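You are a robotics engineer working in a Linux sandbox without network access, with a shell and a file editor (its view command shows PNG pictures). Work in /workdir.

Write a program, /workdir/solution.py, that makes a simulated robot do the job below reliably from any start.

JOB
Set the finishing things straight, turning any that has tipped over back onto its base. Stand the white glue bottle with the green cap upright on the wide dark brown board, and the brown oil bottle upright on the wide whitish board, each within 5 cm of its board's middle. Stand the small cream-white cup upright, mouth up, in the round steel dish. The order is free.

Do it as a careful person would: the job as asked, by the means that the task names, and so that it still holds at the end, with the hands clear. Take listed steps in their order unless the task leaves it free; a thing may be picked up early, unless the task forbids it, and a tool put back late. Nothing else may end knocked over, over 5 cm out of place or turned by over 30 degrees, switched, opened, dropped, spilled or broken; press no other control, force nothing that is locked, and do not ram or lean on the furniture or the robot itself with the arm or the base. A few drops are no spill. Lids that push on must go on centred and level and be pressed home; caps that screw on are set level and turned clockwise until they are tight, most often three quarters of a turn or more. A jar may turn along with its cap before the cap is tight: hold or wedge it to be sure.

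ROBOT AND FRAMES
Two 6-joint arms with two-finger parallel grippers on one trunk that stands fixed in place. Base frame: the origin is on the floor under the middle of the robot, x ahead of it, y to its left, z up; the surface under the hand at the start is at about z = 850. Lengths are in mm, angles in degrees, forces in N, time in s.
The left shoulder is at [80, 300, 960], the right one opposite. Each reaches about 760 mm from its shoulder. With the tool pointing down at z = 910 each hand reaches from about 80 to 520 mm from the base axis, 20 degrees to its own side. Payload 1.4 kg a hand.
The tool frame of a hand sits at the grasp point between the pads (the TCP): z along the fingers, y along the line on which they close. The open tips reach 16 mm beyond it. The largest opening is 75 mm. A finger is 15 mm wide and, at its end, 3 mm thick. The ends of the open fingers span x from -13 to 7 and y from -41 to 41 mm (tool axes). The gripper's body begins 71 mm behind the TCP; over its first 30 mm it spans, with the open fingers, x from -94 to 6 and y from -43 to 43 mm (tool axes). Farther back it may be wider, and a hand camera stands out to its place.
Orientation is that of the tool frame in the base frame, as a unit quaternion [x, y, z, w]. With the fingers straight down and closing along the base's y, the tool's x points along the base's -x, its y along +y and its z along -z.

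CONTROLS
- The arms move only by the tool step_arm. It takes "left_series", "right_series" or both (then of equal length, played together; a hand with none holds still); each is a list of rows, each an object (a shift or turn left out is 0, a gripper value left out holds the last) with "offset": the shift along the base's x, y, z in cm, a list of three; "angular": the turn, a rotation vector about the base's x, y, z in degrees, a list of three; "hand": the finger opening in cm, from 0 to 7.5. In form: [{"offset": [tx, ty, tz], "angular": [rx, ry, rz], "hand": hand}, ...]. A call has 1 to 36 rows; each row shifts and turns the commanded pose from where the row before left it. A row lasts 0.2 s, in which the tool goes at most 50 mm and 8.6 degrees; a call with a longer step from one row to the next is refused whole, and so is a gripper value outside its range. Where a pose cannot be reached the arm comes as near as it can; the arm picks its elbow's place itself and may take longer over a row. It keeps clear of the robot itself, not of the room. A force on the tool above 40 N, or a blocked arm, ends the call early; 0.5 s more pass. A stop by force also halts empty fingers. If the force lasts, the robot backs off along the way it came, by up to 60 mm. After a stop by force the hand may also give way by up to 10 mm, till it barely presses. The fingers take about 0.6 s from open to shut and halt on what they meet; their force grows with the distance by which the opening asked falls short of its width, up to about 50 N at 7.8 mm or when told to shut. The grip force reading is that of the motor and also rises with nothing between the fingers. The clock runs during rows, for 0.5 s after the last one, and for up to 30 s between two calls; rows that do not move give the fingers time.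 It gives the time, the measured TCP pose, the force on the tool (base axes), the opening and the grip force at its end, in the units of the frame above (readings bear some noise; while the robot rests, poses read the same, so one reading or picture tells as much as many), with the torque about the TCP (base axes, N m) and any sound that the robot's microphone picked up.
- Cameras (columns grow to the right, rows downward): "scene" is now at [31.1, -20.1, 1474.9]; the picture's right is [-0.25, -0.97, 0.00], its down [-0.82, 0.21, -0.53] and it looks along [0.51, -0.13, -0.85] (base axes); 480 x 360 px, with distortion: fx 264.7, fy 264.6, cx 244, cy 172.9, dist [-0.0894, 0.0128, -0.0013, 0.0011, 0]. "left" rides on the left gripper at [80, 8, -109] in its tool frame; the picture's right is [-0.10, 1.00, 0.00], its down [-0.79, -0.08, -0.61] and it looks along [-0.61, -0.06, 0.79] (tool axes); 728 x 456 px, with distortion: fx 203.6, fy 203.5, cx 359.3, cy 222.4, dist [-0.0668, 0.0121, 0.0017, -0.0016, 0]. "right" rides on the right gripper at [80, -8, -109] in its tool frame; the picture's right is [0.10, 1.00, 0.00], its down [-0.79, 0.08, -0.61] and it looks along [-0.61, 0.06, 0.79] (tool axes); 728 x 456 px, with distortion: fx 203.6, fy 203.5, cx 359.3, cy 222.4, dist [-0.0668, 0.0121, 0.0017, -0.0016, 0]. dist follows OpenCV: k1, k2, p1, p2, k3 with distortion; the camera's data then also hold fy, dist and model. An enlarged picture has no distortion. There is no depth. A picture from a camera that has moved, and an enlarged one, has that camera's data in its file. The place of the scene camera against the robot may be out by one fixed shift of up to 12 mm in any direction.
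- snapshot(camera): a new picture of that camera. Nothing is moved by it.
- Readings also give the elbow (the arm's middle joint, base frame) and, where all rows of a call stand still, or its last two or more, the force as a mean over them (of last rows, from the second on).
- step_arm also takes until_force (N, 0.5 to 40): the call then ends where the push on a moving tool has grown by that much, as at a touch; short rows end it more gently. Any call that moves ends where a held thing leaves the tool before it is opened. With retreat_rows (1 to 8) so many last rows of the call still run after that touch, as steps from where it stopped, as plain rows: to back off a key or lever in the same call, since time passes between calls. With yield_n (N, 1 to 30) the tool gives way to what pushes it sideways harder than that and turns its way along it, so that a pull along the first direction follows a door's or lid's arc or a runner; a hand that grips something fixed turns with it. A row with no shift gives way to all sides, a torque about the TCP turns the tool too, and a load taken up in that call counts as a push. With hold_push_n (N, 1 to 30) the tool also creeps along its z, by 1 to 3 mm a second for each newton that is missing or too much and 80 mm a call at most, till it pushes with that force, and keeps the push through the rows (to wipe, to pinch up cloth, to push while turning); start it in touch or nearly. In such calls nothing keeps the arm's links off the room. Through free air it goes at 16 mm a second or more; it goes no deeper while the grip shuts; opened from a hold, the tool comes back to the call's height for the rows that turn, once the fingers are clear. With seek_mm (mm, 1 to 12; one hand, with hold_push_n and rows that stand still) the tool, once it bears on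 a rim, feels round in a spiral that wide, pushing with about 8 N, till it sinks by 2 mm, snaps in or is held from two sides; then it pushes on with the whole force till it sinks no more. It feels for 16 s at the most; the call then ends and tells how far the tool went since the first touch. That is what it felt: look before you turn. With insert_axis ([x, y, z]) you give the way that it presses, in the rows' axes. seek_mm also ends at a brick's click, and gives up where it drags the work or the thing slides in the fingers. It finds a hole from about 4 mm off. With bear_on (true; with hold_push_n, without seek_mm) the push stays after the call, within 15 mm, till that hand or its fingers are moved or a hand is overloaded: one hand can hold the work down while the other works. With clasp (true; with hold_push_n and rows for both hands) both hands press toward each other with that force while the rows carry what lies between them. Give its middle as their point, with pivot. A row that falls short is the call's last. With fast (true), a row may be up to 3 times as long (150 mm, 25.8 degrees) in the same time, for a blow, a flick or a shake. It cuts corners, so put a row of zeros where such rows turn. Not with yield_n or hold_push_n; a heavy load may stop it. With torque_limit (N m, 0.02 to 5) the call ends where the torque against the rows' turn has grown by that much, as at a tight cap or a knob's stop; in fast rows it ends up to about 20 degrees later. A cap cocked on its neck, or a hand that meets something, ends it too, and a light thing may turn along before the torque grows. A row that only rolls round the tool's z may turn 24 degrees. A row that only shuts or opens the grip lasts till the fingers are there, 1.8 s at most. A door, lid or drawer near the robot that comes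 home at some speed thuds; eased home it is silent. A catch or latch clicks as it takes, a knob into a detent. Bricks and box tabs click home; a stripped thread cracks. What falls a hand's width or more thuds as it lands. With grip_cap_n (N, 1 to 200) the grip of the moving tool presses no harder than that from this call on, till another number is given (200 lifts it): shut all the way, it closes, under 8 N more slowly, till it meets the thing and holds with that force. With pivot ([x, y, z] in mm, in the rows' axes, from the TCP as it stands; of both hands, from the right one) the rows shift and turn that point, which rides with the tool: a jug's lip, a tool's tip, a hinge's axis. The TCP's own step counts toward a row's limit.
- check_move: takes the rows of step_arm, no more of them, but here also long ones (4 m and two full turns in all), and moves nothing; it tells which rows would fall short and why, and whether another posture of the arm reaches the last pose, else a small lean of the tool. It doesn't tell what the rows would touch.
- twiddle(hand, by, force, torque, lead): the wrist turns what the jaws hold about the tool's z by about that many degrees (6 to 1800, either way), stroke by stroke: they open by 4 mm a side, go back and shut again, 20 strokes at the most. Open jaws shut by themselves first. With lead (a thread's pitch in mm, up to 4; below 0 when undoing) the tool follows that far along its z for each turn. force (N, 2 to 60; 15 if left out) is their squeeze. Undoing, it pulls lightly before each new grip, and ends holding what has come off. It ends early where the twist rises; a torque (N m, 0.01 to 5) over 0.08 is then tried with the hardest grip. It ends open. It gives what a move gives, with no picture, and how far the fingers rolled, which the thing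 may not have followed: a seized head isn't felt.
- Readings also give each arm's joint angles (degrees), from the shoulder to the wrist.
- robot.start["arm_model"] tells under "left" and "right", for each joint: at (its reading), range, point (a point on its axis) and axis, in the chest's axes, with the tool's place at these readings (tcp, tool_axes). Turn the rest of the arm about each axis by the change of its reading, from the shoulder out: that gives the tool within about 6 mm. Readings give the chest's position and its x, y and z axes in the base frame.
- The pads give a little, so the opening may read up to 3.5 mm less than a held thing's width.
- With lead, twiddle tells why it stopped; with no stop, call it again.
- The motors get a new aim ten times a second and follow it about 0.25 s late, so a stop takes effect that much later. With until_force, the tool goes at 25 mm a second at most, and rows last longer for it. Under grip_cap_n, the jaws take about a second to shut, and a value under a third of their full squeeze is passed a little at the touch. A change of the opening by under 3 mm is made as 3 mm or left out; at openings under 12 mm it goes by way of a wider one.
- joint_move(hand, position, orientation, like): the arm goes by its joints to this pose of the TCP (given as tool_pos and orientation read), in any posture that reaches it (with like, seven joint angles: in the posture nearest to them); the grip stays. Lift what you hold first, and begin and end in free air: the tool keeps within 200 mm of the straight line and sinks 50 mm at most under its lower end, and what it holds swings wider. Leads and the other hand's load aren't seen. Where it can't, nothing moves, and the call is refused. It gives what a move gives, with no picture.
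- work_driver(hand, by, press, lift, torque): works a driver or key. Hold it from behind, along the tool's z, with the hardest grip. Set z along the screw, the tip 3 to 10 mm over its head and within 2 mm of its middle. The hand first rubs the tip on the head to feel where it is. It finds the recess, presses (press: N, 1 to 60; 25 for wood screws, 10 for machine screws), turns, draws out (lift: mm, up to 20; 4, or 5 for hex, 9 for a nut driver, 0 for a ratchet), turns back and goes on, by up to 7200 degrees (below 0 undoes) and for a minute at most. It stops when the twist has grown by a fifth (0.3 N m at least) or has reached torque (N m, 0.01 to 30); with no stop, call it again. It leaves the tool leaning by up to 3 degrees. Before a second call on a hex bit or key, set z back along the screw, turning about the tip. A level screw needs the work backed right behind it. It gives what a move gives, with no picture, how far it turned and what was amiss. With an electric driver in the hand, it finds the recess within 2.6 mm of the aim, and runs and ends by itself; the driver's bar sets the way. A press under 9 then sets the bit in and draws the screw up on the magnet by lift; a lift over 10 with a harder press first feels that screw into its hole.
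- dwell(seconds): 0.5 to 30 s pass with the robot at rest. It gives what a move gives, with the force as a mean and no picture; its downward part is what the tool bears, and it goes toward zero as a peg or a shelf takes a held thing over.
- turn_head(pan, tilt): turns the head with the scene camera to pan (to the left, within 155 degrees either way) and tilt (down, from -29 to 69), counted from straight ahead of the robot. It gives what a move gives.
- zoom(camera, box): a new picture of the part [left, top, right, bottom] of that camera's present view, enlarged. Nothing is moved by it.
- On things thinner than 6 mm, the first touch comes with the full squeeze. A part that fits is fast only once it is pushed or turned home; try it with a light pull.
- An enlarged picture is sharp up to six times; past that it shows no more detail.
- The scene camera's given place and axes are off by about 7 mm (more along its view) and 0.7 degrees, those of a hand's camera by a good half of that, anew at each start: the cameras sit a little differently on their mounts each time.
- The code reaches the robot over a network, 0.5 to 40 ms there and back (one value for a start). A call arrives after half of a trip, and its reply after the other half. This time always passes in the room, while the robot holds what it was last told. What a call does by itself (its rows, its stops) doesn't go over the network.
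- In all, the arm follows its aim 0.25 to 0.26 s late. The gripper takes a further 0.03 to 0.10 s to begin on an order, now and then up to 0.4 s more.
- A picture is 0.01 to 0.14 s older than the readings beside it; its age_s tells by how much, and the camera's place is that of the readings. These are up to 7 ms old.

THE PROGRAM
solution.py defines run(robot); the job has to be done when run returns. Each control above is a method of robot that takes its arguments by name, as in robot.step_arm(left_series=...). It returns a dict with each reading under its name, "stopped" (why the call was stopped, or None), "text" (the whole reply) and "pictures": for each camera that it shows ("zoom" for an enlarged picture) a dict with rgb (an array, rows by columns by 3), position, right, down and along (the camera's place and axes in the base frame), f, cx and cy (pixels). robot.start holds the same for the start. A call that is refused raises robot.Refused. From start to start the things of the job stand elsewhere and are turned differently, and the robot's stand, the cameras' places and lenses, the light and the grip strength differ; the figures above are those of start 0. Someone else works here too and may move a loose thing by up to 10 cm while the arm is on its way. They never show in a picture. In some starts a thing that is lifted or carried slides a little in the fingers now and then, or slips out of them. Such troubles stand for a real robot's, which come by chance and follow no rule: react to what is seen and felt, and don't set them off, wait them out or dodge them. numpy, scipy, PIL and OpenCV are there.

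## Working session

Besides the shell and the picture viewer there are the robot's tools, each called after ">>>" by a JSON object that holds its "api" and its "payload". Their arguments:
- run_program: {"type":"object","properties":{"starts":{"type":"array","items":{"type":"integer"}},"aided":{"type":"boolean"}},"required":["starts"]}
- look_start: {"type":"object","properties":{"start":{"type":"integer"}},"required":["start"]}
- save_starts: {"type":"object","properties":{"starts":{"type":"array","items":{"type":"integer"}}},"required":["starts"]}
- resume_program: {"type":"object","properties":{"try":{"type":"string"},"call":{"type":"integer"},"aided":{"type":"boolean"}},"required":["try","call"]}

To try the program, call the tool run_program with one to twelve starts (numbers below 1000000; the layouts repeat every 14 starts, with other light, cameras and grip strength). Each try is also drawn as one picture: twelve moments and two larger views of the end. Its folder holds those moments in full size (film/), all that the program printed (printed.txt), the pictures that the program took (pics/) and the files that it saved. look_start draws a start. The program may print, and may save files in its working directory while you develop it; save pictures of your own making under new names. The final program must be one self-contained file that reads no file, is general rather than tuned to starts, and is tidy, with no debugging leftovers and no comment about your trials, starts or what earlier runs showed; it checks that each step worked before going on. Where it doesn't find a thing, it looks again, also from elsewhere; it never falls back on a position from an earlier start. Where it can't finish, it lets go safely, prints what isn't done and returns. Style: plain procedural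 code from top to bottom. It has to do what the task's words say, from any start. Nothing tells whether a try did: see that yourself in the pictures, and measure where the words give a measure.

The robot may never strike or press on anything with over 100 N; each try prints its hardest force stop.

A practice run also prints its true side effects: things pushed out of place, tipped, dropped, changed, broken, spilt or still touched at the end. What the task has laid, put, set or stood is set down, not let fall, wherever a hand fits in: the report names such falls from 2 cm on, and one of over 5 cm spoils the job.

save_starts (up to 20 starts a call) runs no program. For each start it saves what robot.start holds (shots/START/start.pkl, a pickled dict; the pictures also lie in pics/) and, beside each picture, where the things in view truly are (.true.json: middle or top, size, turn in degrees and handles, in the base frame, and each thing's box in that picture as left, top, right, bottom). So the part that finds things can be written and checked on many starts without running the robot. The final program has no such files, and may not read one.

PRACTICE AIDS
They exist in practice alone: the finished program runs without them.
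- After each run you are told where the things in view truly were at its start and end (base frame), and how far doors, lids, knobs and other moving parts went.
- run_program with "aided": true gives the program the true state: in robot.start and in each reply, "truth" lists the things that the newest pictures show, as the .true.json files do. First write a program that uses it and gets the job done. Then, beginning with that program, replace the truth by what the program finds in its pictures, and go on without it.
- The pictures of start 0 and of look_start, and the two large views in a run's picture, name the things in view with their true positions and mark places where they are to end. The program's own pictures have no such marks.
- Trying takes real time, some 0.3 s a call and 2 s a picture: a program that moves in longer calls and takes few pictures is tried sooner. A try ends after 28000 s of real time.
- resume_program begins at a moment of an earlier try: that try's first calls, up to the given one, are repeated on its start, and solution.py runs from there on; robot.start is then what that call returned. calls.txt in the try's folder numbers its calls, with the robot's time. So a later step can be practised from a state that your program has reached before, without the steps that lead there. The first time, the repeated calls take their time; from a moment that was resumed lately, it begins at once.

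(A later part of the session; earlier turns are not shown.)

```bash
cd /workdir; ls; ls src dev runs; wc -l src/*; cat dev/build.sh; cat src/a_shapes.py
```

```text
dev
pics
runs
shots
solution.py
src
src_v1
start0
dev:
build.sh
exp1.py
exp2.py
exp3.py
fit0.py
geo.py
kin.py
lib.py
m0.png
m1.png
m2.png
mont.py
o1
o2
o3
o4
p1.py
p2.py
p3.py
p4.py
p5.py
p6.py
p7.py
p8.py
p9.py
q1.py
q2.py
q3.py
r1.py
r2.py
r3.py
r4.py
r5.py
r6.py
show.py
summ.py
t.png
t1.py
t2.png
t2.py
t3.py
t4.py
t5.py
t6.py
t7.py
t8.py
t_cup.png
t_dish.png
t_glue.png
t_oil.png
tile.py

runs:
002_start0
003_start0
003_start3
003_start7
004_start14
004_start15
004_start16
004_start20
004_start24
005_start0
005_start2
006_start0
006_start1
006_start2
006_start4
007_start0
007_start2
007_start4

src:
a_shapes.py
b_seeing.py
c_arm.py
d_finding.py
e_planning.py
f_job.py
z_dev.py
  152 src/a_shapes.py
  160 src/b_seeing.py
  133 src/c_arm.py
  218 src/d_finding.py
  161 src/e_planning.py
  210 src/f_job.py
   94 src/z_dev.py
 1128 total
#!/bin/sh
cd /workdir
if [ "$1" = final ]; then cat src/[a-y]_*.py > solution.py; else cat src/[a-z]_*.py > solution.py; fi
python -c "import ast;ast.parse(open('solution.py').read())" && wc -l solution.py
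"""Stand the glue bottle, the oil bottle and the cup on their places.

Things are found by fitting their shapes to the head camera's pictures, and are measured again by
the hand camera before they are gripped and while they are held. Grips and paths are chosen for
reach and clearance. After every move the bench is looked over afresh, until all three stand right.

Lengths are in mm and angles in degrees. A pose is a pair (position, rotation matrix); a thing's pose
has its origin in the middle of its base and its z along its axis. A step that fails raises RuntimeError.
"""
import cv2
import numpy as np
from scipy.ndimage import gaussian_filter
from scipy.spatial import cKDTree
from scipy.spatial.transform import Rotation

BENCH = 850.0
UP = np.array([0.0, 0.0, 1.0])
SIDE = {"right": 1, "left": -1}
RANDOM = np.random.default_rng(0)
RIG = {}  # the robot, its latest readings, and what has been learnt about its cameras
JOBS = {"oil bottle": "pale board", "glue bottle": "dark board", "cup": "steel dish"}
SUPPORTS = {"dark board": (120, 55, 22), "pale board": (120, 55, 20), "steel dish": (55, 55, 14)}  # half sizes, top


# ---------------------------------------------------------------- geometry

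def unit(v):
    return v / np.maximum(np.linalg.norm(v, axis=-1, keepdims=True), 1e-9)


def turn(axis, degrees):
    """Rotation matrices about axis 0, 1 or 2, for one angle or an array of them."""
    vectors = np.multiply.outer(degrees, np.eye(3)[axis])
    return Rotation.from_rotvec(vectors.reshape(-1, 3), degrees=True).as_matrix().reshape(vectors.shape + (3,))


def spin(vector):
    return Rotation.from_rotvec(vector, degrees=True).as_matrix()


def carry(pose, points):
    """Points of a frame, given in the frame in which that frame has this pose (or these poses)."""
    return points @ np.swapaxes(pose[1], -1, -2) + pose[0][..., None, :]


def compose(a, b):
    return a[0] + (a[1] @ b[0][..., None])[..., 0], a[1] @ b[1]


def invert(pose):
    back = np.swapaxes(pose[1], -1, -2)
    return -(back @ pose[0][..., None])[..., 0], back


def pick(poses, index):
    return poses[0][index], poses[1][index]


def shifted(pose, shift):
    return pose[0] + shift, pose[1]


def twist(start, end):
    """The rotation vectors that lead from one rotation matrix to another."""
    return Rotation.from_matrix(end @ np.swapaxes(start, -1, -2)).as_rotvec(degrees=True)


def length(v):
    return np.linalg.norm(v, axis=-1)


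def angle(a, b):
    return np.degrees(np.arccos(np.clip((a * b).sum(-1), -1, 1)))


# ---------------------------------------------------------------- shapes

def turned(*profile):
    """Rings of a round part, from (height, radius, paint of the band that ends there)."""
    around = np.radians(np.arange(0, 360, 10))
    return [(np.stack([r * np.cos(around), r * np.sin(around), 0 * around + h], 1), paint)
            for h, r, paint in profile]


def squared(*profile):
    """Rings of a square-cut part, from (height, length, width, paint)."""
    corners = np.array([[1, 1, 0], [-1, 1, 0], [-1, -1, 0], [1, -1, 0]]) / 2
    return [(corners * [length, width, 0] + h * UP, paint) for h, length, width, paint in profile]


def solid(*parts):
    """Triangles, painted surface points and edge points of a body made of stacks of rings."""
    triangles, paints, edges = [], [], []
    for part in parts:
        here = np.array([ring for ring, _ in part])
        beside = np.roll(here, -1, 1)
        normals = unit(np.cross(beside[1:] - here[:-1], here[1:] - beside[:-1]))
        for i, j in np.ndindex(normals.shape[:2]):
            a, b, c, d = here[i, j], beside[i, j], beside[i + 1, j], here[i + 1, j]
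            triangles += [(a, b, c), (a, c, d)]
            paints += [part[i + 1][1]] * 2
            lines = [(a, b, normals[i - 1, j], part[i][1] != part[i + 1][1])] if i else []
            if abs(d[2] - a[2]) > 2:
                lines.append((a, d, normals[i, j - 1], False))
            for start, end, other, painted in lines:
                count = max(1, round(np.linalg.norm(end - start) / 5))
                marked = painted or other @ normals[i, j] < 0.6
                edges += [(start + (k + 0.5) / count * (end - start), unit(end - start), normals[i, j], other, marked)
                          for k in range(count)]
    triangles = np.array(triangles)
    faces = np.cross(triangles[:, 1] - triangles[:, 0], triangles[:, 2] - triangles[:, 0])
    areas = np.cumsum(np.linalg.norm(faces, axis=1) / 2)
    picks = RANDOM.permutation(np.searchsorted(areas, np.arange(10, areas[-1], 20)))
    skin = (RANDOM.dirichlet([1, 1, 1], len(picks))[:, :, None] * triangles[picks]).sum(1)
    return {"triangles": triangles, "edges": [np.array(column) for column in zip(*edges)], "skin": skin,
            "normals": unit(faces[picks]), "paints": np.array(paints)[picks],
            "middle": UP * triangles[..., 2].max() / 2}


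SHAPES = {
    "glue bottle": solid(turned(
        (0, 0, "white"), (0, 26, "white"), (4, 30, "white"), (34, 30, "white"), (102.5, 30, "mint"),
        (111, 28.7, "white"), (142.5, 13, "white"), (150, 12.5, "white"), (150, 14.3, "green"),
        (171.5, 14.3, "green"), (171.5, 0, "green"))),
    "oil bottle": solid(turned(
        (0, 0, "amber"), (0, 28, "amber"), (4, 32, "amber"), (37.5, 32, "amber"), (115.5, 32, "paper"),
        (122, 31, "amber"), (158, 14, "amber"), (171.5, 12, "amber"), (171.5, 15.7, "cocoa"),
        (191.5, 15.7, "cocoa"), (191.5, 0, "cocoa"))),
    "cup": solid(turned((0, 0, "cream"), (0, 36, "cream"), (46, 44.8, "plain"), (3, 33, "cream"), (3, 0, "cream"))),
    "steel dish": solid(turned((11, 0, "wood"), (11, 63, "wood"), (42, 74.5, "wood"), (14, 62, "steel"), (14, 0, "steel"))),
    "dark board": solid(squared((0, 0, 0, "walnut"), (0, 240, 110, "walnut"), (22, 240, 110, "walnut"), (22, 0, 0, "walnut"))),
    "pale board": solid(squared((0, 0, 0, "wood"), (0, 240, 110, "wood"), (20, 240, 110, "wood"), (20, 0, 0, "ash"))),
    "tape roll": solid(turned(
        (0, 38, "black"), (0, 57.5, "black"), (48, 57.5, "black"), (48, 41, "black"), (48, 38, "wood"), (0, 38, "wood"))),
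    "tape measure": solid(squared(
        (0, 0, 0, "navy"), (0, 72, 32, "navy"), (40, 72, 32, "navy"), (58, 56, 32, "navy"), (66, 28, 30, "navy"),
        (66, 0, 0, "navy"))),
    "stamp": solid(
        squared((0, 0, 0, "print"), (0, 62, 28, "print"), (16, 62, 28, "print"), (16, 0, 0, "beech")),
        turned((16, 9.5, "beech"), (36, 6, "beech"), (58, 9.5, "beech"), (61, 13.5, "beech"), (71, 13.5, "beech"),
               (75, 10.5, "beech"), (78, 5, "beech"), (78, 0, "beech"))),
}


def finger(side, opening):
    """Rings of one finger in the tool frame."""
    rings = []
    for z, back, front, thickness in ((-60, -57, 7, 24.5), (-51, -50, 7, 23), (-14, -25, 7, 6), (5, -12, 6.5, 4),
                                      (14, -1.5, 6.5, 3), (15, 3, 5, 1)):
        low, high = sorted([side * opening / 2, side * (opening / 2 + thickness)])
        rings.append((np.array([[front, high, z], [back, high, z], [back, low, z], [front, low, z]], float), "black"))
    return rings
```

```bash
cd /workdir; cat src/b_seeing.py src/c_arm.py
```

```text
# ---------------------------------------------------------------- pictures

# Log brightness, log red/green and log green/blue against the bench top, and their spreads.
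PAINTS = {
    "green": ((-0.24, -0.22, -0.06), (0.25, 0.14, 0.06)),
    "white": ((0.29, -0.13, -0.14), (0.18, 0.035, 0.045)),
    "mint": ((0.21, -0.25, -0.07), (0.18, 0.055, 0.04)),
    "amber": ((-0.80, 0.16, 0.10), (0.37, 0.12, 0.13)),
    "cocoa": ((-0.78, 0.04, 0.00), (0.20, 0.04, 0.045)),
    "paper": ((0.12, -0.06, -0.03), (0.18, 0.03, 0.03)),
    "cream": ((0.10, -0.07, -0.06), (0.19, 0.025, 0.03)),
    "wood": ((-0.25, 0.01, 0.02), (0.20, 0.035, 0.035)),
    "steel": ((-0.61, -0.08, -0.10), (0.28, 0.05, 0.05)),
    "black": ((-0.80, -0.08, -0.11), (0.30, 0.045, 0.055)),
    "navy": ((-0.70, -0.12, -0.21), (0.22, 0.08, 0.14)),
    "walnut": ((-0.32, 0.11, 0.02), (0.15, 0.03, 0.035)),
    "ash": ((0.15, -0.06, -0.08), (0.11, 0.02, 0.02)),
    "print": ((-0.27, -0.02, -0.03), (0.17, 0.025, 0.025)),
    "beech": ((0.08, -0.01, -0.01), (0.17, 0.035, 0.03)),
}


def lattice(xs, ys):
    return np.array([[x, y, BENCH] for x in xs for y in ys], float)


def project(picture, points):
    local = (points - picture["position"]) @ np.transpose([picture["right"], picture["down"], picture["along"]])
    depth = np.maximum(local[..., 2], 1)
    x, y = local[..., 0] / depth, local[..., 1] / depth
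    if "dist" in picture:
        k1, k2, p1, p2, _ = picture["dist"]
        r2 = x * x + y * y
        gain = 1 + k1 * r2 + k2 * r2 * r2
        x, y = x * gain + 2 * p1 * x * y + p2 * (r2 + 2 * x * x), y * gain + 2 * p2 * x * y + p1 * (r2 + 2 * y * y)
    pixels = [picture["cx"] + picture["f"] * x, picture["cy"] + picture.get("fy", picture["f"]) * y]
    return np.clip(np.stack(pixels, -1), -5000, 5000)


def sample(image, pixels):
    """The image's values at a list or table of pixels; zero outside it."""
    table = np.atleast_2d(pixels[..., 0], pixels[..., 1])
    values = cv2.remap(image, table[0].astype(np.float32), table[1].astype(np.float32), cv2.INTER_LINEAR)
    return values.reshape(pixels.shape[:-1] + image.shape[2:])


def ground_range(picture, points):
    return np.linalg.norm((points - picture["position"])[..., :2], axis=-1)


def cover(picture, points, distance):
    """Note that whatever lies farther off than this is hidden within the outline of these points."""
    patch = np.zeros(picture["clear"].shape, np.uint8)
    cv2.fillConvexPoly(patch, cv2.convexHull(project(picture, points).astype(np.int32)), 1)
    patch = cv2.dilate(patch, np.ones((5, 5), np.uint8)) > 0
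    picture["clear"][patch] = np.minimum(picture["clear"][patch], distance)


def in_view(picture, points, pixels):
    return ground_range(picture, points) < sample(picture["clear"], pixels)


def prepare(picture):
    """Add log colours to a picture, and a map of how far each pixel has a clear view."""
    logs = np.log(cv2.GaussianBlur(picture["rgb"].astype(np.float32), (0, 0), 0.8) + 25)
    picture["tones"] = np.dstack([logs[..., 1], logs[..., 0] - logs[..., 1], logs[..., 1] - logs[..., 2]])
    picture["clear"] = np.pad(np.full(np.subtract(logs.shape[:2], 8), 2000, np.float32), 4)
    return picture


def weigh_paints(picture):
    """Add a map for each paint: from 1 where a pixel speaks for that paint to -1 where against it."""
    bench = lattice(range(380, 800, 8), range(-500, 500, 8))
    pixels = project(picture, bench)
    tones = picture["tones"] - np.median(sample(picture["tones"], pixels)[in_view(picture, bench, pixels)], 0)
    size = np.array([0.1, 0.02, 0.02])
    bins = tuple(np.clip(np.round(tones / size) + 24, 0, 47).astype(int).transpose(2, 0, 1))
    counts = np.zeros((48, 48, 48))
    np.add.at(counts, bins, picture["clear"] > 0)
    common = (gaussian_filter(counts, 1) / counts.sum() / size.prod() + 0.5)[bins]
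    picture["votes"] = {}
    for paint, (mean, spread) in PAINTS.items():
        density = 0.075 / np.prod(spread) * (1 + (((tones - mean) / spread) ** 2).sum(-1) / 4) ** -3.5
        picture["votes"][paint] = ((density - common) / (density + common)).astype(np.float32)


def likeness(picture, name, poses, count):
    """For each pose, how well the colours there suit the thing and differ from those round it."""
    shape = SHAPES[name]
    skin, normals, paints = (shape[key][shape["paints"] != "plain"][:count] for key in ("skin", "normals", "paints"))
    points = carry(poses, skin)
    weights = np.maximum((unit(picture["position"] - points) * (normals @ np.swapaxes(poses[1], -1, -2))).sum(-1), 0)
    pixels = project(picture, points)
    around = project(picture, carry(poses, skin + 0.35 * (skin - shape["middle"])))
    seen = weights * in_view(picture, points, pixels)
    score = 0
    for paint in set(paints):
        votes, own = picture["votes"][paint], paints == paint
        score += ((sample(votes, pixels[:, own]) - 0.5 * sample(votes, around[:, own])) * seen[:, own]).sum(1)
    return score / (0.5 * seen.sum(1) + 0.5 * weights.sum(1) + 1e-9)


def outline(picture, shape, pose):
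    """Points and directions of the edges that a shape in this pose shows to the camera."""
    points, directions, one_side, other_side, marked = shape["edges"]
    eye = (picture["position"] - pose[0]) @ pose[1]
    rays = points - eye
    one, other = (rays * one_side).sum(1) < 0, (rays * other_side).sum(1) < 0
    shown = np.flatnonzero((one != other) | (one & marked))
    a, b, c = (shape["triangles"] - eye).transpose(1, 0, 2)
    normals = np.cross(b - a, c - a)
    depths = (normals * a).sum(1)
    a, b, c, normals, depths = (v[depths < -1e-6] for v in (a, b, c, normals, depths))
    rays = rays[shown] - 3 * unit(rays[shown])
    behind = (rays @ np.cross(a, b).T < 0) & (rays @ np.cross(b, c).T < 0) & (rays @ np.cross(c, a).T < 0)
    shown = shown[~(behind & (rays @ normals.T < depths)).any(1)]
    return carry(pose, points[shown]), directions[shown] @ pose[1].T


def nearby_edges(picture, points, directions, blur):
    """For each outline point: the way across the outline, the pixels to the picture's edge, and its weight."""
    pixels = project(picture, points)
    along = unit(project(picture, points + 0.1 * directions) - pixels)
    across = along[:, ::-1] * [-1, 1]
    steps = np.arange(-np.ceil(3 * blur) - 1, np.ceil(3 * blur) + 1.1, 0.5)
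    probes = pixels[:, None] + steps[:, None] * across[:, None]
    tones = (sample(picture["tones"], probes + along[:, None]) + sample(picture["tones"], probes - along[:, None])) / 2
    change = np.linalg.norm((tones[:, 4:] - tones[:, :-4]) * [1, 3, 3], axis=2)
    peaks = (change[:, 1:-1] >= change[:, 2:]) & (change[:, 1:-1] > change[:, :-2])
    change, steps = change[:, 1:-1], steps[3:-3]
    weights = peaks * change ** 2 / (change ** 2 + 0.15 ** 2) * np.exp(-steps ** 2 / (2 * blur ** 2))
    weights *= in_view(picture, points[:, None], probes[:, 3:-3])
    return across, (weights * steps).sum(1) / (weights.sum(1) + 1e-9), weights.max(1)


def fit(picture, shape, guess, shifts, turns, blurs):
    """Draw a shape's outline onto the picture's edges; gives the pose and how much of the outline they bear out.

    The pose is free to shift by about shifts (mm) and to turn by about turns (degrees) along the base's axes.
    """
    middle = carry(guess, shape["middle"][None])[0]
    stiffness = 1 / np.square(np.concatenate([np.ones(3) * shifts, np.ones(3) * turns]))
    change, pose = np.zeros(6), guess
    for blur in blurs:
        points, directions = outline(picture, shape, pose)
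        pixels = project(picture, points)
        seen = in_view(picture, points, pixels)
        if seen.sum() < 8:
            return guess, 0.0
        across, gaps, weights = nearby_edges(picture, points[seen], directions[seen], blur)
        arms = np.radians(points[seen] - middle - change[:3])
        moves = list(np.eye(3)) + [np.cross(axis, arms) for axis in np.eye(3)]
        slopes = np.array([((project(picture, points[seen] + move) - pixels[seen]) * across).sum(1) for move in moves])
        pull = slopes * weights / (4 * blur ** 2)
        change += np.linalg.solve(pull @ slopes.T + np.diag(stiffness), pull @ gaps - stiffness * change)
        rotation = spin(change[3:])
        pose = middle + change[:3] + rotation @ (guess[0] - middle), rotation @ guess[1]
    return pose, weights.sum() / max(seen.sum(), 0.5 * len(seen))


# ---------------------------------------------------------------- the arms

LOWEST = np.array([-120, -88, 22, -88, -88, -118])
HIGHEST = np.array([120, 118, 175, 88, 88, 118])
UPPER_ARM, FOREARM, WRIST_LINK, ELBOW_BEND = 264.0, 252.2, 74.0, 13.76
WRIST_TO_TOOL = np.array([44.0, 0.0, 166.3])


def arm_root(hand):
    return np.array([60.0, -300.0 * SIDE[hand], 960.0])


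def forward(hand, joints):
    """The tool's pose, and the places of shoulder, elbow and both wrist joints, at these joint angles."""
    yaw, shoulder, elbow, pitch, swing, roll = np.moveaxis(joints, -1, 0)
    plane = turn(2, yaw)
    places = [arm_root(hand) + 20 * plane[..., 0]]
    slopes = shoulder, shoulder + elbow - ELBOW_BEND, shoulder + elbow + pitch
    for slope, link in zip(slopes, (UPPER_ARM, FOREARM, WRIST_LINK)):
        places.append(places[-1] + link * (plane @ turn(1, slope))[..., 2])
    rotation = plane @ turn(1, slopes[2]) @ turn(0, swing) @ turn(2, roll)
    return (places[-1] + rotation @ WRIST_TO_TOOL, rotation), np.stack(places, -2)


def inverse(hand, pose):
    """The joint angles for tool poses; a pose beyond reach gives an elbow that is out of its range."""
    wrist = pose[0] - pose[1] @ WRIST_TO_TOOL - arm_root(hand)
    yaw = np.arctan2(wrist[..., 1], wrist[..., 0])
    local = turn(2, -np.degrees(yaw)) @ pose[1]
    slope = np.arctan2(local[..., 0, 2], local[..., 2, 2]) % (2 * np.pi)
    swing = -np.arcsin(np.clip(local[..., 1, 2], -1, 1))
    roll = np.arctan2(local[..., 1, 0], local[..., 1, 1])
    out = length(wrist[..., :2]) - 20 - WRIST_LINK * np.sin(slope)
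    up = wrist[..., 2] - WRIST_LINK * np.cos(slope)
    bend = np.arccos(np.clip((out ** 2 + up ** 2 - UPPER_ARM ** 2 - FOREARM ** 2) / (2 * UPPER_ARM * FOREARM), -1, 1))
    shoulder = np.arctan2(out, up) - np.arctan2(FOREARM * np.sin(bend), UPPER_ARM + FOREARM * np.cos(bend))
    elbow = bend + np.radians(ELBOW_BEND)
    return np.degrees(np.stack([yaw, shoulder, elbow, slope - shoulder - elbow, swing, roll], -1))


def slack(joints):
    return np.minimum(joints - LOWEST, HIGHEST - joints).min(-1)


def hand_balls(opening):
    """Balls (x, y, z, radius) in the tool frame that fill the fingers, the gripper, its camera and the wrist."""
    levels = ((13, 0, 5, 1), (4, -11, 5, 2), (-5, -17, 5, 3), (-15, -24, 5, 4), (-32, -36, 5, 13), (-54, -52, 5, 22))
    fingers = [(x, side * (opening / 2 + y), z, 2) for z, back, front, y in levels for side in (1, -1)
               for x in np.linspace(back, front, 2 + (front - back) // 20)]
    body = [(x, y, -90, 21) for x in (-13, -44, -75) for y in (-32, 0, 32)]
    return np.array(fingers + body + [(80, 0, -115, 28), (38, 0, -125, 25), (-44, 0, -130, 44), (-44, 0, -166, 44)], float)


def arm_balls(hand, joints, balls):
    """Centres and radii, in the base frame, of these balls on the tool and of the balls that fill the arm."""
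    pose, places = forward(hand, joints)
    shares = np.linspace(0, 1, 5)[:, None]
    links = [places[..., i, None, :] * (1 - shares) + places[..., i + 1, None, :] * shares for i in (0, 1)]
    return np.concatenate([carry(pose, balls[:, :3])] + links, -2), np.append(balls[:, 3], [48] * 10)


def reading(hand, name):
    return np.array(RIG["readings"][f"{hand}_{name}"], float)


def tool_pose(hand):
    return reading(hand, "tool_pos"), Rotation.from_quat(reading(hand, "orientation")).as_matrix()


def joints_of(hand):
    return inverse(hand, tool_pose(hand))


def play(hand, rows):
    for first in range(0, len(rows), 36):
        try:
            RIG["readings"] = RIG["robot"].step_arm(**{f"{hand}_series": rows[first:first + 36]})
        except RIG["robot"].Refused as refusal:
            raise RuntimeError(f"a move of the {hand} arm was refused: {refusal}")
        if RIG["readings"]["stopped"]:
            RIG["aims"][hand] = joints_of(hand)
            raise RuntimeError(f"the {hand} arm was stopped: {RIG['readings']['stopped']}")


def steer(hand, aims, pace):
    """Lead the motors' aim along these joint angles at about pace mm a row, easing in and out."""
    aims = np.vstack([RIG["aims"][hand], np.clip(aims, LOWEST, HIGHEST)])
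    (places, rotations), _ = forward(hand, aims)
    efforts = np.maximum(length(np.diff(places, axis=0)), 5 * length(twist(rotations[:-1], rotations[1:])))
    progress = np.append(0, np.cumsum(efforts / pace + 1e-6))
    marks = progress[-1] * (1 - np.cos(np.linspace(0, np.pi, int(progress[-1]) + 3))) / 2
    (places, rotations), _ = forward(hand, np.transpose([np.interp(marks, progress, joint) for joint in aims.T]))
    steps = zip(np.diff(places, axis=0) / 10, twist(rotations[:-1], rotations[1:]))
    RIG["aims"][hand] = aims[-1]
    play(hand, [{"offset": shift.tolist(), "angular": turning.tolist()} for shift, turning in steps] + [{}])


def follow(hand, path, pace=18):
    """Run along a finely divided path of joint angles, keeping the lead that the soft joints need over it."""
    catching_up = np.linspace(0, path[0] - joints_of(hand), len(path))
    steer(hand, RIG["aims"][hand] + path - path[0] + catching_up, pace)


def glide(hand, target, pace=8):
    """Move the tool in a straight line from where it is read to the target."""
    start, shares = tool_pose(hand), np.linspace(0, 1, 12)[:, None]
    line = start[0] + shares * (target[0] - start[0]), spin(shares * twist(start[1], target[1])) @ start[1]
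    follow(hand, inverse(hand, line), pace)


def reach(hand, target, within=1.5, tries=5):
    """Glide to the target, and work off what the soft joints leave of that move."""
    for _ in range(tries):
        if length(target[0] - tool_pose(hand)[0]) > within or length(twist(target[1], tool_pose(hand)[1])) > within:
            glide(hand, target)


def relax(hand):
    """Let the arm neither push nor pull."""
    steer(hand, np.linspace(RIG["aims"][hand], joints_of(hand), 5), 5)


def set_fingers(hand, opening):
    """Move the fingers gently to this opening."""
    now = reading(hand, "opening")
    widths = np.linspace(now, opening, int(abs(opening - now) / 10) + 2)[1:]
    play(hand, [{"hand": float(width / 10)} for width in widths] + [{}] * 2)


def gripping(hand):
    return reading(hand, "grasp_force") > 8 and reading(hand, "opening") > 2
```

```bash
cd /workdir; cat src/d_finding.py src/e_planning.py
```

```text
# ---------------------------------------------------------------- finding things with the head camera

SEARCH_ORDER = {  # nearer things first, each with the least score that counts as found
    "oil bottle": 0.78, "glue bottle": 0.95, "cup": 0.95, "steel dish": 0.68, "dark board": 0.95, "pale board": 0.95,
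    "tape roll": 0.85, "tape measure": 0.8, "stamp": 0.62}
WORK_AREA = lattice(range(280, 850, 10), range(-560, 561, 10))


def middle_of(name, pose):
    return pose[0] + pose[1] @ SHAPES[name]["middle"]


def tilt_of(pose):
    return angle(pose[1][:, 2], UP)


def attitudes(name):
    """The ways in which a thing may rest."""
    upright = [np.eye(3)]
    if name in ("glue bottle", "oil bottle"):
        return upright + list(turn(2, np.arange(0, 360, 15)) @ turn(1, 90))
    if name == "cup":
        leaning = [turn(2, np.arange(0, 360, 30)) @ turn(1, tilt) for tilt in (25, 48, 79)]
        return upright + list(np.concatenate(leaning)) + [turn(1, 180)]
    if name in ("steel dish", "tape roll"):
        return upright
    return list(turn(2, np.arange(0, 180, 12)))


def rested(things, name, middles, rotation):
    """Poses of a thing, so turned, that rests on the bench, a board or the dish with its middle over these points."""
    floors = np.full(len(middles), BENCH)
    for support, (half_length, half_width, top) in SUPPORTS.items():
        if support in things and name in JOBS:
            local = np.abs((middles - things[support][0]) @ things[support][1])
            floors[(local[:, 0] < half_length) & (local[:, 1] < half_width)] = BENCH + top
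    places = middles - rotation @ SHAPES[name]["middle"]
    places[:, 2] = floors - min((SHAPES[name]["triangles"] @ rotation[2]).min(), 0)
    return places, np.broadcast_to(rotation, (len(places), 3, 3))


def head_view(points):
    """An enlarged picture from the head camera that holds these points, with the arms masked out."""
    whole = RIG["head"]
    pixels = project(dict(whole, position=whole["position"] + RIG["head shift"]), points)
    size = np.array(whole["rgb"].shape[1::-1])
    half = max((np.ptp(pixels, axis=0) / 2 / size).max(), 0.085) * size
    middle = np.clip((pixels.min(0) + pixels.max(0)) / 2, np.minimum(half, size / 2), np.maximum(size - half, size / 2))
    box = np.concatenate([np.maximum(middle - half, 0), np.minimum(middle + half, size)])
    picture = prepare(dict(RIG["robot"].zoom(camera="scene", box=box.tolist())["pictures"]["zoom"]))
    picture["position"] = picture["position"] + RIG["head shift"]
    around = np.outer(np.cos(np.arange(13) / 2), picture["right"]) + np.outer(np.sin(np.arange(13) / 2), picture["down"])
    for hand in SIDE:
        for centre, radius in zip(*arm_balls(hand, joints_of(hand), hand_balls(reading(hand, "opening")))):
            if (centre - picture["position"]) @ picture["along"] > 2 * radius:
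                cover(picture, centre + (1.15 * radius + 8) * around, 0)
    return picture


def close_view(things, name, pose):
    """An enlarged picture of one thing, with what stands before it masked out."""
    picture = head_view(carry(pose, SHAPES[name]["skin"] + 25 * SHAPES[name]["normals"]))
    return masked(picture, things, name)


def masked(picture, things, name):
    picture = dict(picture, clear=picture["clear"].copy())
    for other, pose in things.items():
        if other != name and other not in SUPPORTS:
            points = carry(pose, SHAPES[other]["edges"][0])
            cover(picture, points, np.percentile(ground_range(picture, points), 10))
    return picture


def fit_at_rest(picture, things, name, pose, blurs):
    for stage in np.array_split(blurs, 2):
        lean = 12 if name == "cup" and 5 < tilt_of(pose) < 170 else 0.3
        pose = pick(rested(things, name, middle_of(name, pose)[None], pose[1]), 0)
        pose, edges = fit(picture, SHAPES[name], pose, (20, 20, 0.3), (lean, lean, 15), stage)
    return pose, edges


def candidates(picture, things, name, spots):
    """Poses over these spots that suit the picture, best first, each with its score from edges and colours."""
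    guesses = []
    for rotation in attitudes(name):
        poses = rested(things, name, spots, rotation)
        poses = pick(poses, np.argsort(-likeness(picture, name, poses, 30))[:300])
        scores = likeness(picture, name, poses, 200)
        guesses += [(scores[i], pick(poses, i)) for i in np.argsort(-scores)[:100]]
    tried, results = np.empty((0, 9)), []
    for _, guess in sorted(guesses, key=lambda guess: -guess[0]):
        mark = np.concatenate([middle_of(name, guess) / 18, guess[1][:, 2] / 0.3, guess[1][:, 0] / 0.3])
        if len(tried) < (30 if name in JOBS or name in SUPPORTS else 120) and (length(tried - mark) > 1).all():
            tried = np.vstack([tried, mark])
            pose, edges = fit_at_rest(picture, things, name, guess, (4, 3, 2, 1.5, 1, 1))
            results.append((edges + likeness(picture, name, pick(pose, None), 300)[0], pose))
    return sorted(results, key=lambda result: -result[0])


def measure(picture, things, name, guesses):
    """The best fit of a thing in a close view, from these guesses, with its score from edges and colours."""
    close = close_view(things, name, guesses[0])
    if name == "cup":
        middle = middle_of(name, guesses[0])
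        guesses = guesses + [(middle - rotation @ SHAPES[name]["middle"], rotation) for rotation in attitudes(name)]
    fits = [fit_at_rest(close, things, name, guess, (12, 8, 6, 4, 3, 2, 1.5, 1.5)) for guess in guesses]
    scores = [edges + likeness(picture, name, pick(pose, None), 300)[0] for pose, edges in fits]
    return max(scores), fits[np.argmax(scores)][0]


def locate(view, things, name):
    """Bring one thing's pose up to date: keep it, find it anew, or strike it out if it is plainly gone."""
    picture, spots, least = masked(view, things, name), WORK_AREA, SEARCH_ORDER[name]
    if name in things:
        place = middle_of(name, things[name])
        points, _ = outline(picture, SHAPES[name], things[name])
        shown = in_view(picture, points, project(picture, points)).mean()
        pose, edges = fit_at_rest(picture, things, name, things[name], (2, 1.5, 1, 1))
        score = edges + likeness(picture, name, pick(pose, None), 300)[0]
        in_place = length(middle_of(name, pose) - place) < 5 and edges > 0.35 and score > least * (0.5 + 0.5 * shown)
        if in_place or shown < 0.3:
            return
        spots = spots[length((spots - place)[:, :2]) < 130]
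    found, results = candidates(picture, things, name, spots), []
    bar = max(least - 0.15, found[0][0] - 0.25)
    while found and found[0][0] > bar and len(results) < 3:
        near = [length(middle_of(name, pose) - middle_of(name, found[0][1])) < 45 for _, pose in found]
        results.append(measure(picture, things, name, [pose for (_, pose), close in zip(found, near) if close][:5]))
        found = [entry for entry, close in zip(found, near) if not close]
    score, pose = max(results, key=lambda result: result[0], default=(0, None))
    if score > least:
        things[name] = pose
    elif name in things and shown > 0.8:
        del things[name]


def aim_head(pan, tilt):
    RIG["readings"] = RIG["robot"].turn_head(pan=pan, tilt=tilt)
    RIG["head"] = RIG["robot"].snapshot(camera="scene")["pictures"]["scene"]


def look_over(things, names):
    """Bring the poses of these things up to date."""
    view = head_view(np.array([[x, y, z] for x in (330, 800) for y in (-480, 480) for z in (BENCH, BENCH + 100)]))
    weigh_paints(view)
    for name in names:
        locate(view, things, name)


def survey(things):
    """Look the bench over, and again with the head turned elsewhere while a thing of the job is missing."""
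    look_over(things, SEARCH_ORDER)
    for pan, tilt in ((-25, 54), (25, 54), (0, 66), (0, 38)):
        missing = [name for name in [*JOBS, *SUPPORTS] if name not in things]
        if missing:
            aim_head(pan, tilt)
            look_over(things, missing)
            aim_head(0, 50)


def gauge_head_height(things):
    """Correct the head camera's height by the known size of the boards."""
    rises = [fit(close_view(things, name, things[name]), SHAPES[name], things[name], (30, 30, 15), (0.3, 0.3, 5),
                 (6, 4, 3, 2, 1.5, 1.5))[0][0][2] - BENCH for name in ("dark board", "pale board") if name in things]
    rise = np.mean(rises or [0])
    eye = RIG["head"]["position"]
    RIG["head shift"] = -rise * UP
    for name, pose in things.items():
        middle = middle_of(name, pose)
        things[name] = shifted(pose, -rise * (middle - eye) * [1, 1, 0] / (eye - middle)[2])


# ---------------------------------------------------------------- measuring with a hand camera

def gauge_hand_camera(hand):
    """Find where a hand's camera sits on its tool by the outline of the fingers."""
    picture = prepare(dict(RIG["robot"].snapshot(camera=hand)["pictures"][hand]))
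    fingers = solid(*(finger(side, reading(hand, "opening")) for side in (1, -1)))
    tool = tool_pose(hand)
    fits = [fit(picture, fingers, shifted(tool, 5 * tool[1] @ np.subtract(step, 1)), 4, 0.4, (3, 2, 1.5, 1, 1))
            for step in np.ndindex(3, 3, 3)]
    pose, score = max(fits, key=lambda result: result[1])
    place, back = invert(pose if score > 0.35 else tool)
    RIG[hand] = {axis: back @ picture[axis] for axis in ("right", "down", "along")}
    RIG[hand]["position"] = place + back @ picture["position"]


def hand_view(hand):
    """A picture from a hand's camera, placed in the tool frame, with the gripper masked out."""
    picture = prepare(dict(RIG["robot"].snapshot(camera=hand)["pictures"][hand], **RIG[hand]))
    for side in (1, -1):
        cover(picture, np.concatenate([ring for ring, _ in finger(side, reading(hand, "opening"))]), 0)
    cover(picture, np.array([[x, y, z] for x in (-94, 7) for y in (-62, 62) for z in (-58, -100)], float), 0)
    return picture


def sight(picture, name, expected, shifts, turns, tries):
    """A thing's pose in a hand's picture, within about these shifts and turns of the expected one, and its score.

    Half of the tries start round the expected pose, the others round the best one so far.
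    """
    shape, best, most = SHAPES[name], expected, -np.inf
    for attempt in range(tries):
        around, spread = (expected, 2.6 * attempt / tries) if attempt < tries / 2 else (best, 0.5)
        middle = middle_of(name, around)
        middle = middle + (spread * RANDOM.normal(size=3) + RANDOM.normal() * unit(middle - picture["position"])) * shifts
        rotation = spin(spread * RANDOM.normal(size=3) * turns) @ around[1]
        guess = middle - rotation @ shape["middle"], rotation
        pose, score = fit(picture, shape, guess, shifts, turns, (8, 6, 4, 3, 2, 1.5, 1.2, 1.2))
        tipping = unit(np.cross(expected[1][:, 2], pose[1][:, 2])) * angle(expected[1][:, 2], pose[1][:, 2])
        shift = middle_of(name, pose) - middle_of(name, expected)
        score -= 0.008 * (length(shift / shifts) ** 2 + length(tipping / turns) ** 2)
        if score > most:
            best, most = (pose[0], spin(tipping) @ expected[1]), score
    return best, most


# ---------------------------------------------------------------- planning

STAND_OFF = 65  # how far from a grip the hand waits and looks
HOVER = 55  # how high over its place a carried thing waits
SAG = 20 * UP  # how much lower than it is read the hand may be
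OPENINGS = {"oil bottle": 75, "glue bottle": 75, "cup": 28}
SPINS = turn(2, np.arange(0, 360, 7.5))


def bottle_grips(heights):
    """Grips across a bottle's body, as (cost, tool pose in the bottle's frame)."""
    return [(abs(lean - 15) / 30 + abs(height - heights[0]) / 20 + roll / 90,
             (np.array([5.0, 0, height]), turn(1, 90 + lean) @ turn(2, roll)))
            for height in heights for lean in (-10, 0, 6, 12, 18, 24) for roll in (0, 180)]


def cup_grips():
    """Pinches of the cup's wall, leaning along the rim, as (cost, tool pose in the cup's frame)."""
    return [(abs(lean - 15) ** 2 / 1200,
             (np.array([0.0, 40.5 * side, 34]), turn(0, -11 * side) @ turn(1, 180 - lean)))
            for lean in range(-45, 61, 15) for side in (1, -1)]


GRIPS = {"oil bottle": bottle_grips((100, 88, 110)), "glue bottle": bottle_grips((86, 96, 72, 56)), "cup": cup_grips()}


def obstacles(things, without=None):
    points = [carry(pose, SHAPES[name]["skin"]) for name, pose in things.items() if name != without]
    return cKDTree(np.concatenate(points + [np.zeros((1, 3))]))


def clearance(room, centres, radii):
    """How far each ball is from the bench and the things on it, up to about 40 mm."""
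    distances = np.empty(centres.shape[:-1])
    for size in (radii <= 15, radii > 15):
        distances[..., size] = room.query(centres[..., size, :], eps=0.1, distance_upper_bound=radii[size].max(initial=0) + 40)[0]
    return np.minimum(np.minimum(distances, centres[..., 2] - BENCH) - radii, 40)


def load_balls(name, held):
    """Balls in the tool frame that cover a thing held in this pose."""
    skin = SHAPES[name]["skin"]
    points = carry(held, skin[np.unique(np.round(skin / 25), axis=0, return_index=True)[1]])
    return np.column_stack([points, np.full(len(points), 4)])


def way_out(name, thing, tool):
    """The direction in which the open fingers leave a thing: out of the cup's mouth, or straight back."""
    return thing[1][..., 2] if name == "cup" else -tool[1][..., 2]


def grip_costs(hand, name, grips, pose, room):
    """For each grip, spun about the thing's axis in each way: its cost, and the thing's pose so spun."""
    shape = (len(grips), len(SPINS))
    spun = np.broadcast_to(pose[0], shape + (3,)), np.broadcast_to(pose[1] @ SPINS, shape + (3, 3))
    tools = compose(spun, tuple(np.array(part)[:, None] for part in zip(*grips)))
    outward = way_out(name, spun, tools)
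    stages = [tools, shifted(tools, STAND_OFF / 2 * outward), shifted(tools, STAND_OFF * outward), shifted(tools, HOVER * UP)]
    joints = np.stack([inverse(hand, stage) for stage in stages], 2)
    spare = slack(joints).min(-1)
    reached = (slack(joints[:, :, 0]) > 3) & (spare > -10)
    gaps = clearance(room, *arm_balls(hand, joints[reached][:, :3], hand_balls(OPENINGS[name]))).min(1)
    crowding = (np.maximum(1 - gaps / 25, 0) ** 2).sum(-1) + np.where(gaps.min(-1) < 2, np.inf, 0)
    costs = np.full(shape, np.inf)
    costs[reached] = crowding + 3 * np.maximum(1 - spare[reached] / 14, 0) ** 2
    return costs + (joints[:, :, 0, 4] / 70) ** 2 + (joints[:, :, 0, 5] / 150) ** 2, spun


def goal_places(things, name):
    """Upright poses on a thing's board or in its dish, as (cost, pose)."""
    support = things[JOBS[name]]
    top = SUPPORTS[JOBS[name]][2] + BENCH
    offsets = [(0, 0)] if name == "cup" else [(x, y) for x in (-24, -12, 0, 12, 24) for y in (-14, 0, 14)]
    return [((x / 20) ** 2 + (y / 12) ** 2, (np.append((support[0] + support[1] @ [x, y, 0])[:2], top), np.eye(3)))
            for x, y in offsets]


def spare_places(things, name, origin):
    """Poses on bare bench, near the origin, where a thing can be set down to be gripped anew, as (cost, pose)."""
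    others = obstacles(things, name)
    front = min([origin[0]] + [middle_of(other, pose)[0] for other, pose in things.items()]) - 40
    spots = lattice(np.arange(max(front, 330), 600, 25), range(-420, 421, 25))
    spots = spots[np.argsort(length(spots - origin))]
    rotations = [np.eye(3)] + ([] if name == "cup" else list(turn(2, [-50, 0, 50]) @ turn(1, 90)))
    places = []
    for rotation in rotations:
        poses = rested({}, name, spots, rotation)
        gaps = others.query(carry(poses, SHAPES[name]["skin"][:80]))[0].min(1)
        places += [(length(poses[0][i] - origin) / 150 + max(60 - gaps[i], 0) / 15, pick(poses, i))
                   for i in np.flatnonzero(gaps > 25)[:40:3]]
    return places


def least_costs(name, places, room):
    """The least cost of having a thing at each place, by hand and by grip."""
    grips = [grip for _, grip in GRIPS[name]]
    return np.array([[cost + grip_costs(hand, name, grips, pose, room)[0].min(1) for hand in SIDE] for cost, pose in places])


def plan_transfer(things, name):
    """The hand, the tool pose for the grip, and a spare place if the goal needs a second grip."""
    room = obstacles(things, name)
    own = np.array([cost for cost, _ in GRIPS[name]])
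    at_start = least_costs(name, [(0, things[name])], room)[0] + own
    at_goal = least_costs(name, goal_places(things, name), room).min(0)
    totals, spare = at_start + at_goal, None
    if totals.min() > 12:
        places = spare_places(things, name, middle_of(name, things[name]))
        at_spare = least_costs(name, places, room).reshape((-1,) + at_start.shape)
        detours = 3 + at_start + at_spare + (at_spare + at_goal + own).min((1, 2), keepdims=True)
        if detours.min(initial=np.inf) < totals.min():
            best = detours.min((1, 2)).argmin()
            totals, spare = detours[best], places[best]
    if np.isinf(totals.min()):
        raise RuntimeError(f"no grip on the {name} leads to its place")
    side, style = np.unravel_index(totals.argmin(), totals.shape)
    hand, grip = list(SIDE)[side], GRIPS[name][style][1]
    costs, spun = grip_costs(hand, name, [grip], things[name], room)
    return hand, grip, pick(spun, (0, costs.argmin())), spare


def plan_placing(hand, name, held, places, room):
    """The tool pose that sets a thing, held so, on the best of these places; None if none is in reach."""
    options, now = [], tool_pose(hand)
    for cost, pose in places:
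        costs, spun = grip_costs(hand, name, [invert(held)], pose, room)
        tools = compose(pick(spun, 0), invert(held))
        changes = length(tools[0] + HOVER * UP - now[0]) + 2 * length(twist(now[1], tools[1]))
        costs = cost + costs[0] + np.minimum(changes / 40, 1)
        options.append((costs.min(), pick(tools, costs.argmin())))
    cost, tool = min(options, key=lambda option: option[0], default=(np.inf, None))
    return tool if np.isfinite(cost) else None


def plan_path(hand, target, room, load=np.empty((0, 4))):
    """A short, smooth path of joint angles to the target that keeps clear, and its least clearance."""
    start, end = joints_of(hand), np.clip(inverse(hand, target), LOWEST, HIGHEST)
    balls = np.vstack([load, hand_balls(reading(hand, "opening"))])

    def paths(bends, count):
        shares = np.linspace(0, 1, count)[:, None]
        return start + shares * (end - start) + np.sin(np.pi * shares * [1, 2, 3]) @ bends

    def costs(bends):
        joints = paths(bends, 22)
        centres, radii = arm_balls(hand, joints, balls)
        strides = (length(np.diff(centres, axis=1)) ** 2).mean(-1).sum(-1)
        crowding = (np.maximum(32 - clearance(room, centres - SAG, radii).min(-1), 0) ** 2).sum(-1)
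        return strides / 20 + crowding + 50 * (np.maximum(3 - slack(joints), 0) ** 2).sum(-1)

    best = mean = np.zeros((3, 6))
    spread = np.outer([14, 7, 4], np.ones(6)) * min(1, np.abs(end - start).max() / 30)
    for _ in range(16):
        bends = np.concatenate([[best, mean], mean + spread * RANDOM.normal(size=(58, 3, 6))])
        elite = bends[np.argsort(costs(bends))[:10]]
        best, mean, spread = elite[0], elite.mean(0), 0.4 * spread + 0.6 * elite.std(0)
    path = paths(best, 150)
    gaps = clearance(room, *arm_balls(hand, path, balls)).min(-1)
    return path, gaps.min() - min(gaps[0], gaps[-1], 12)
```

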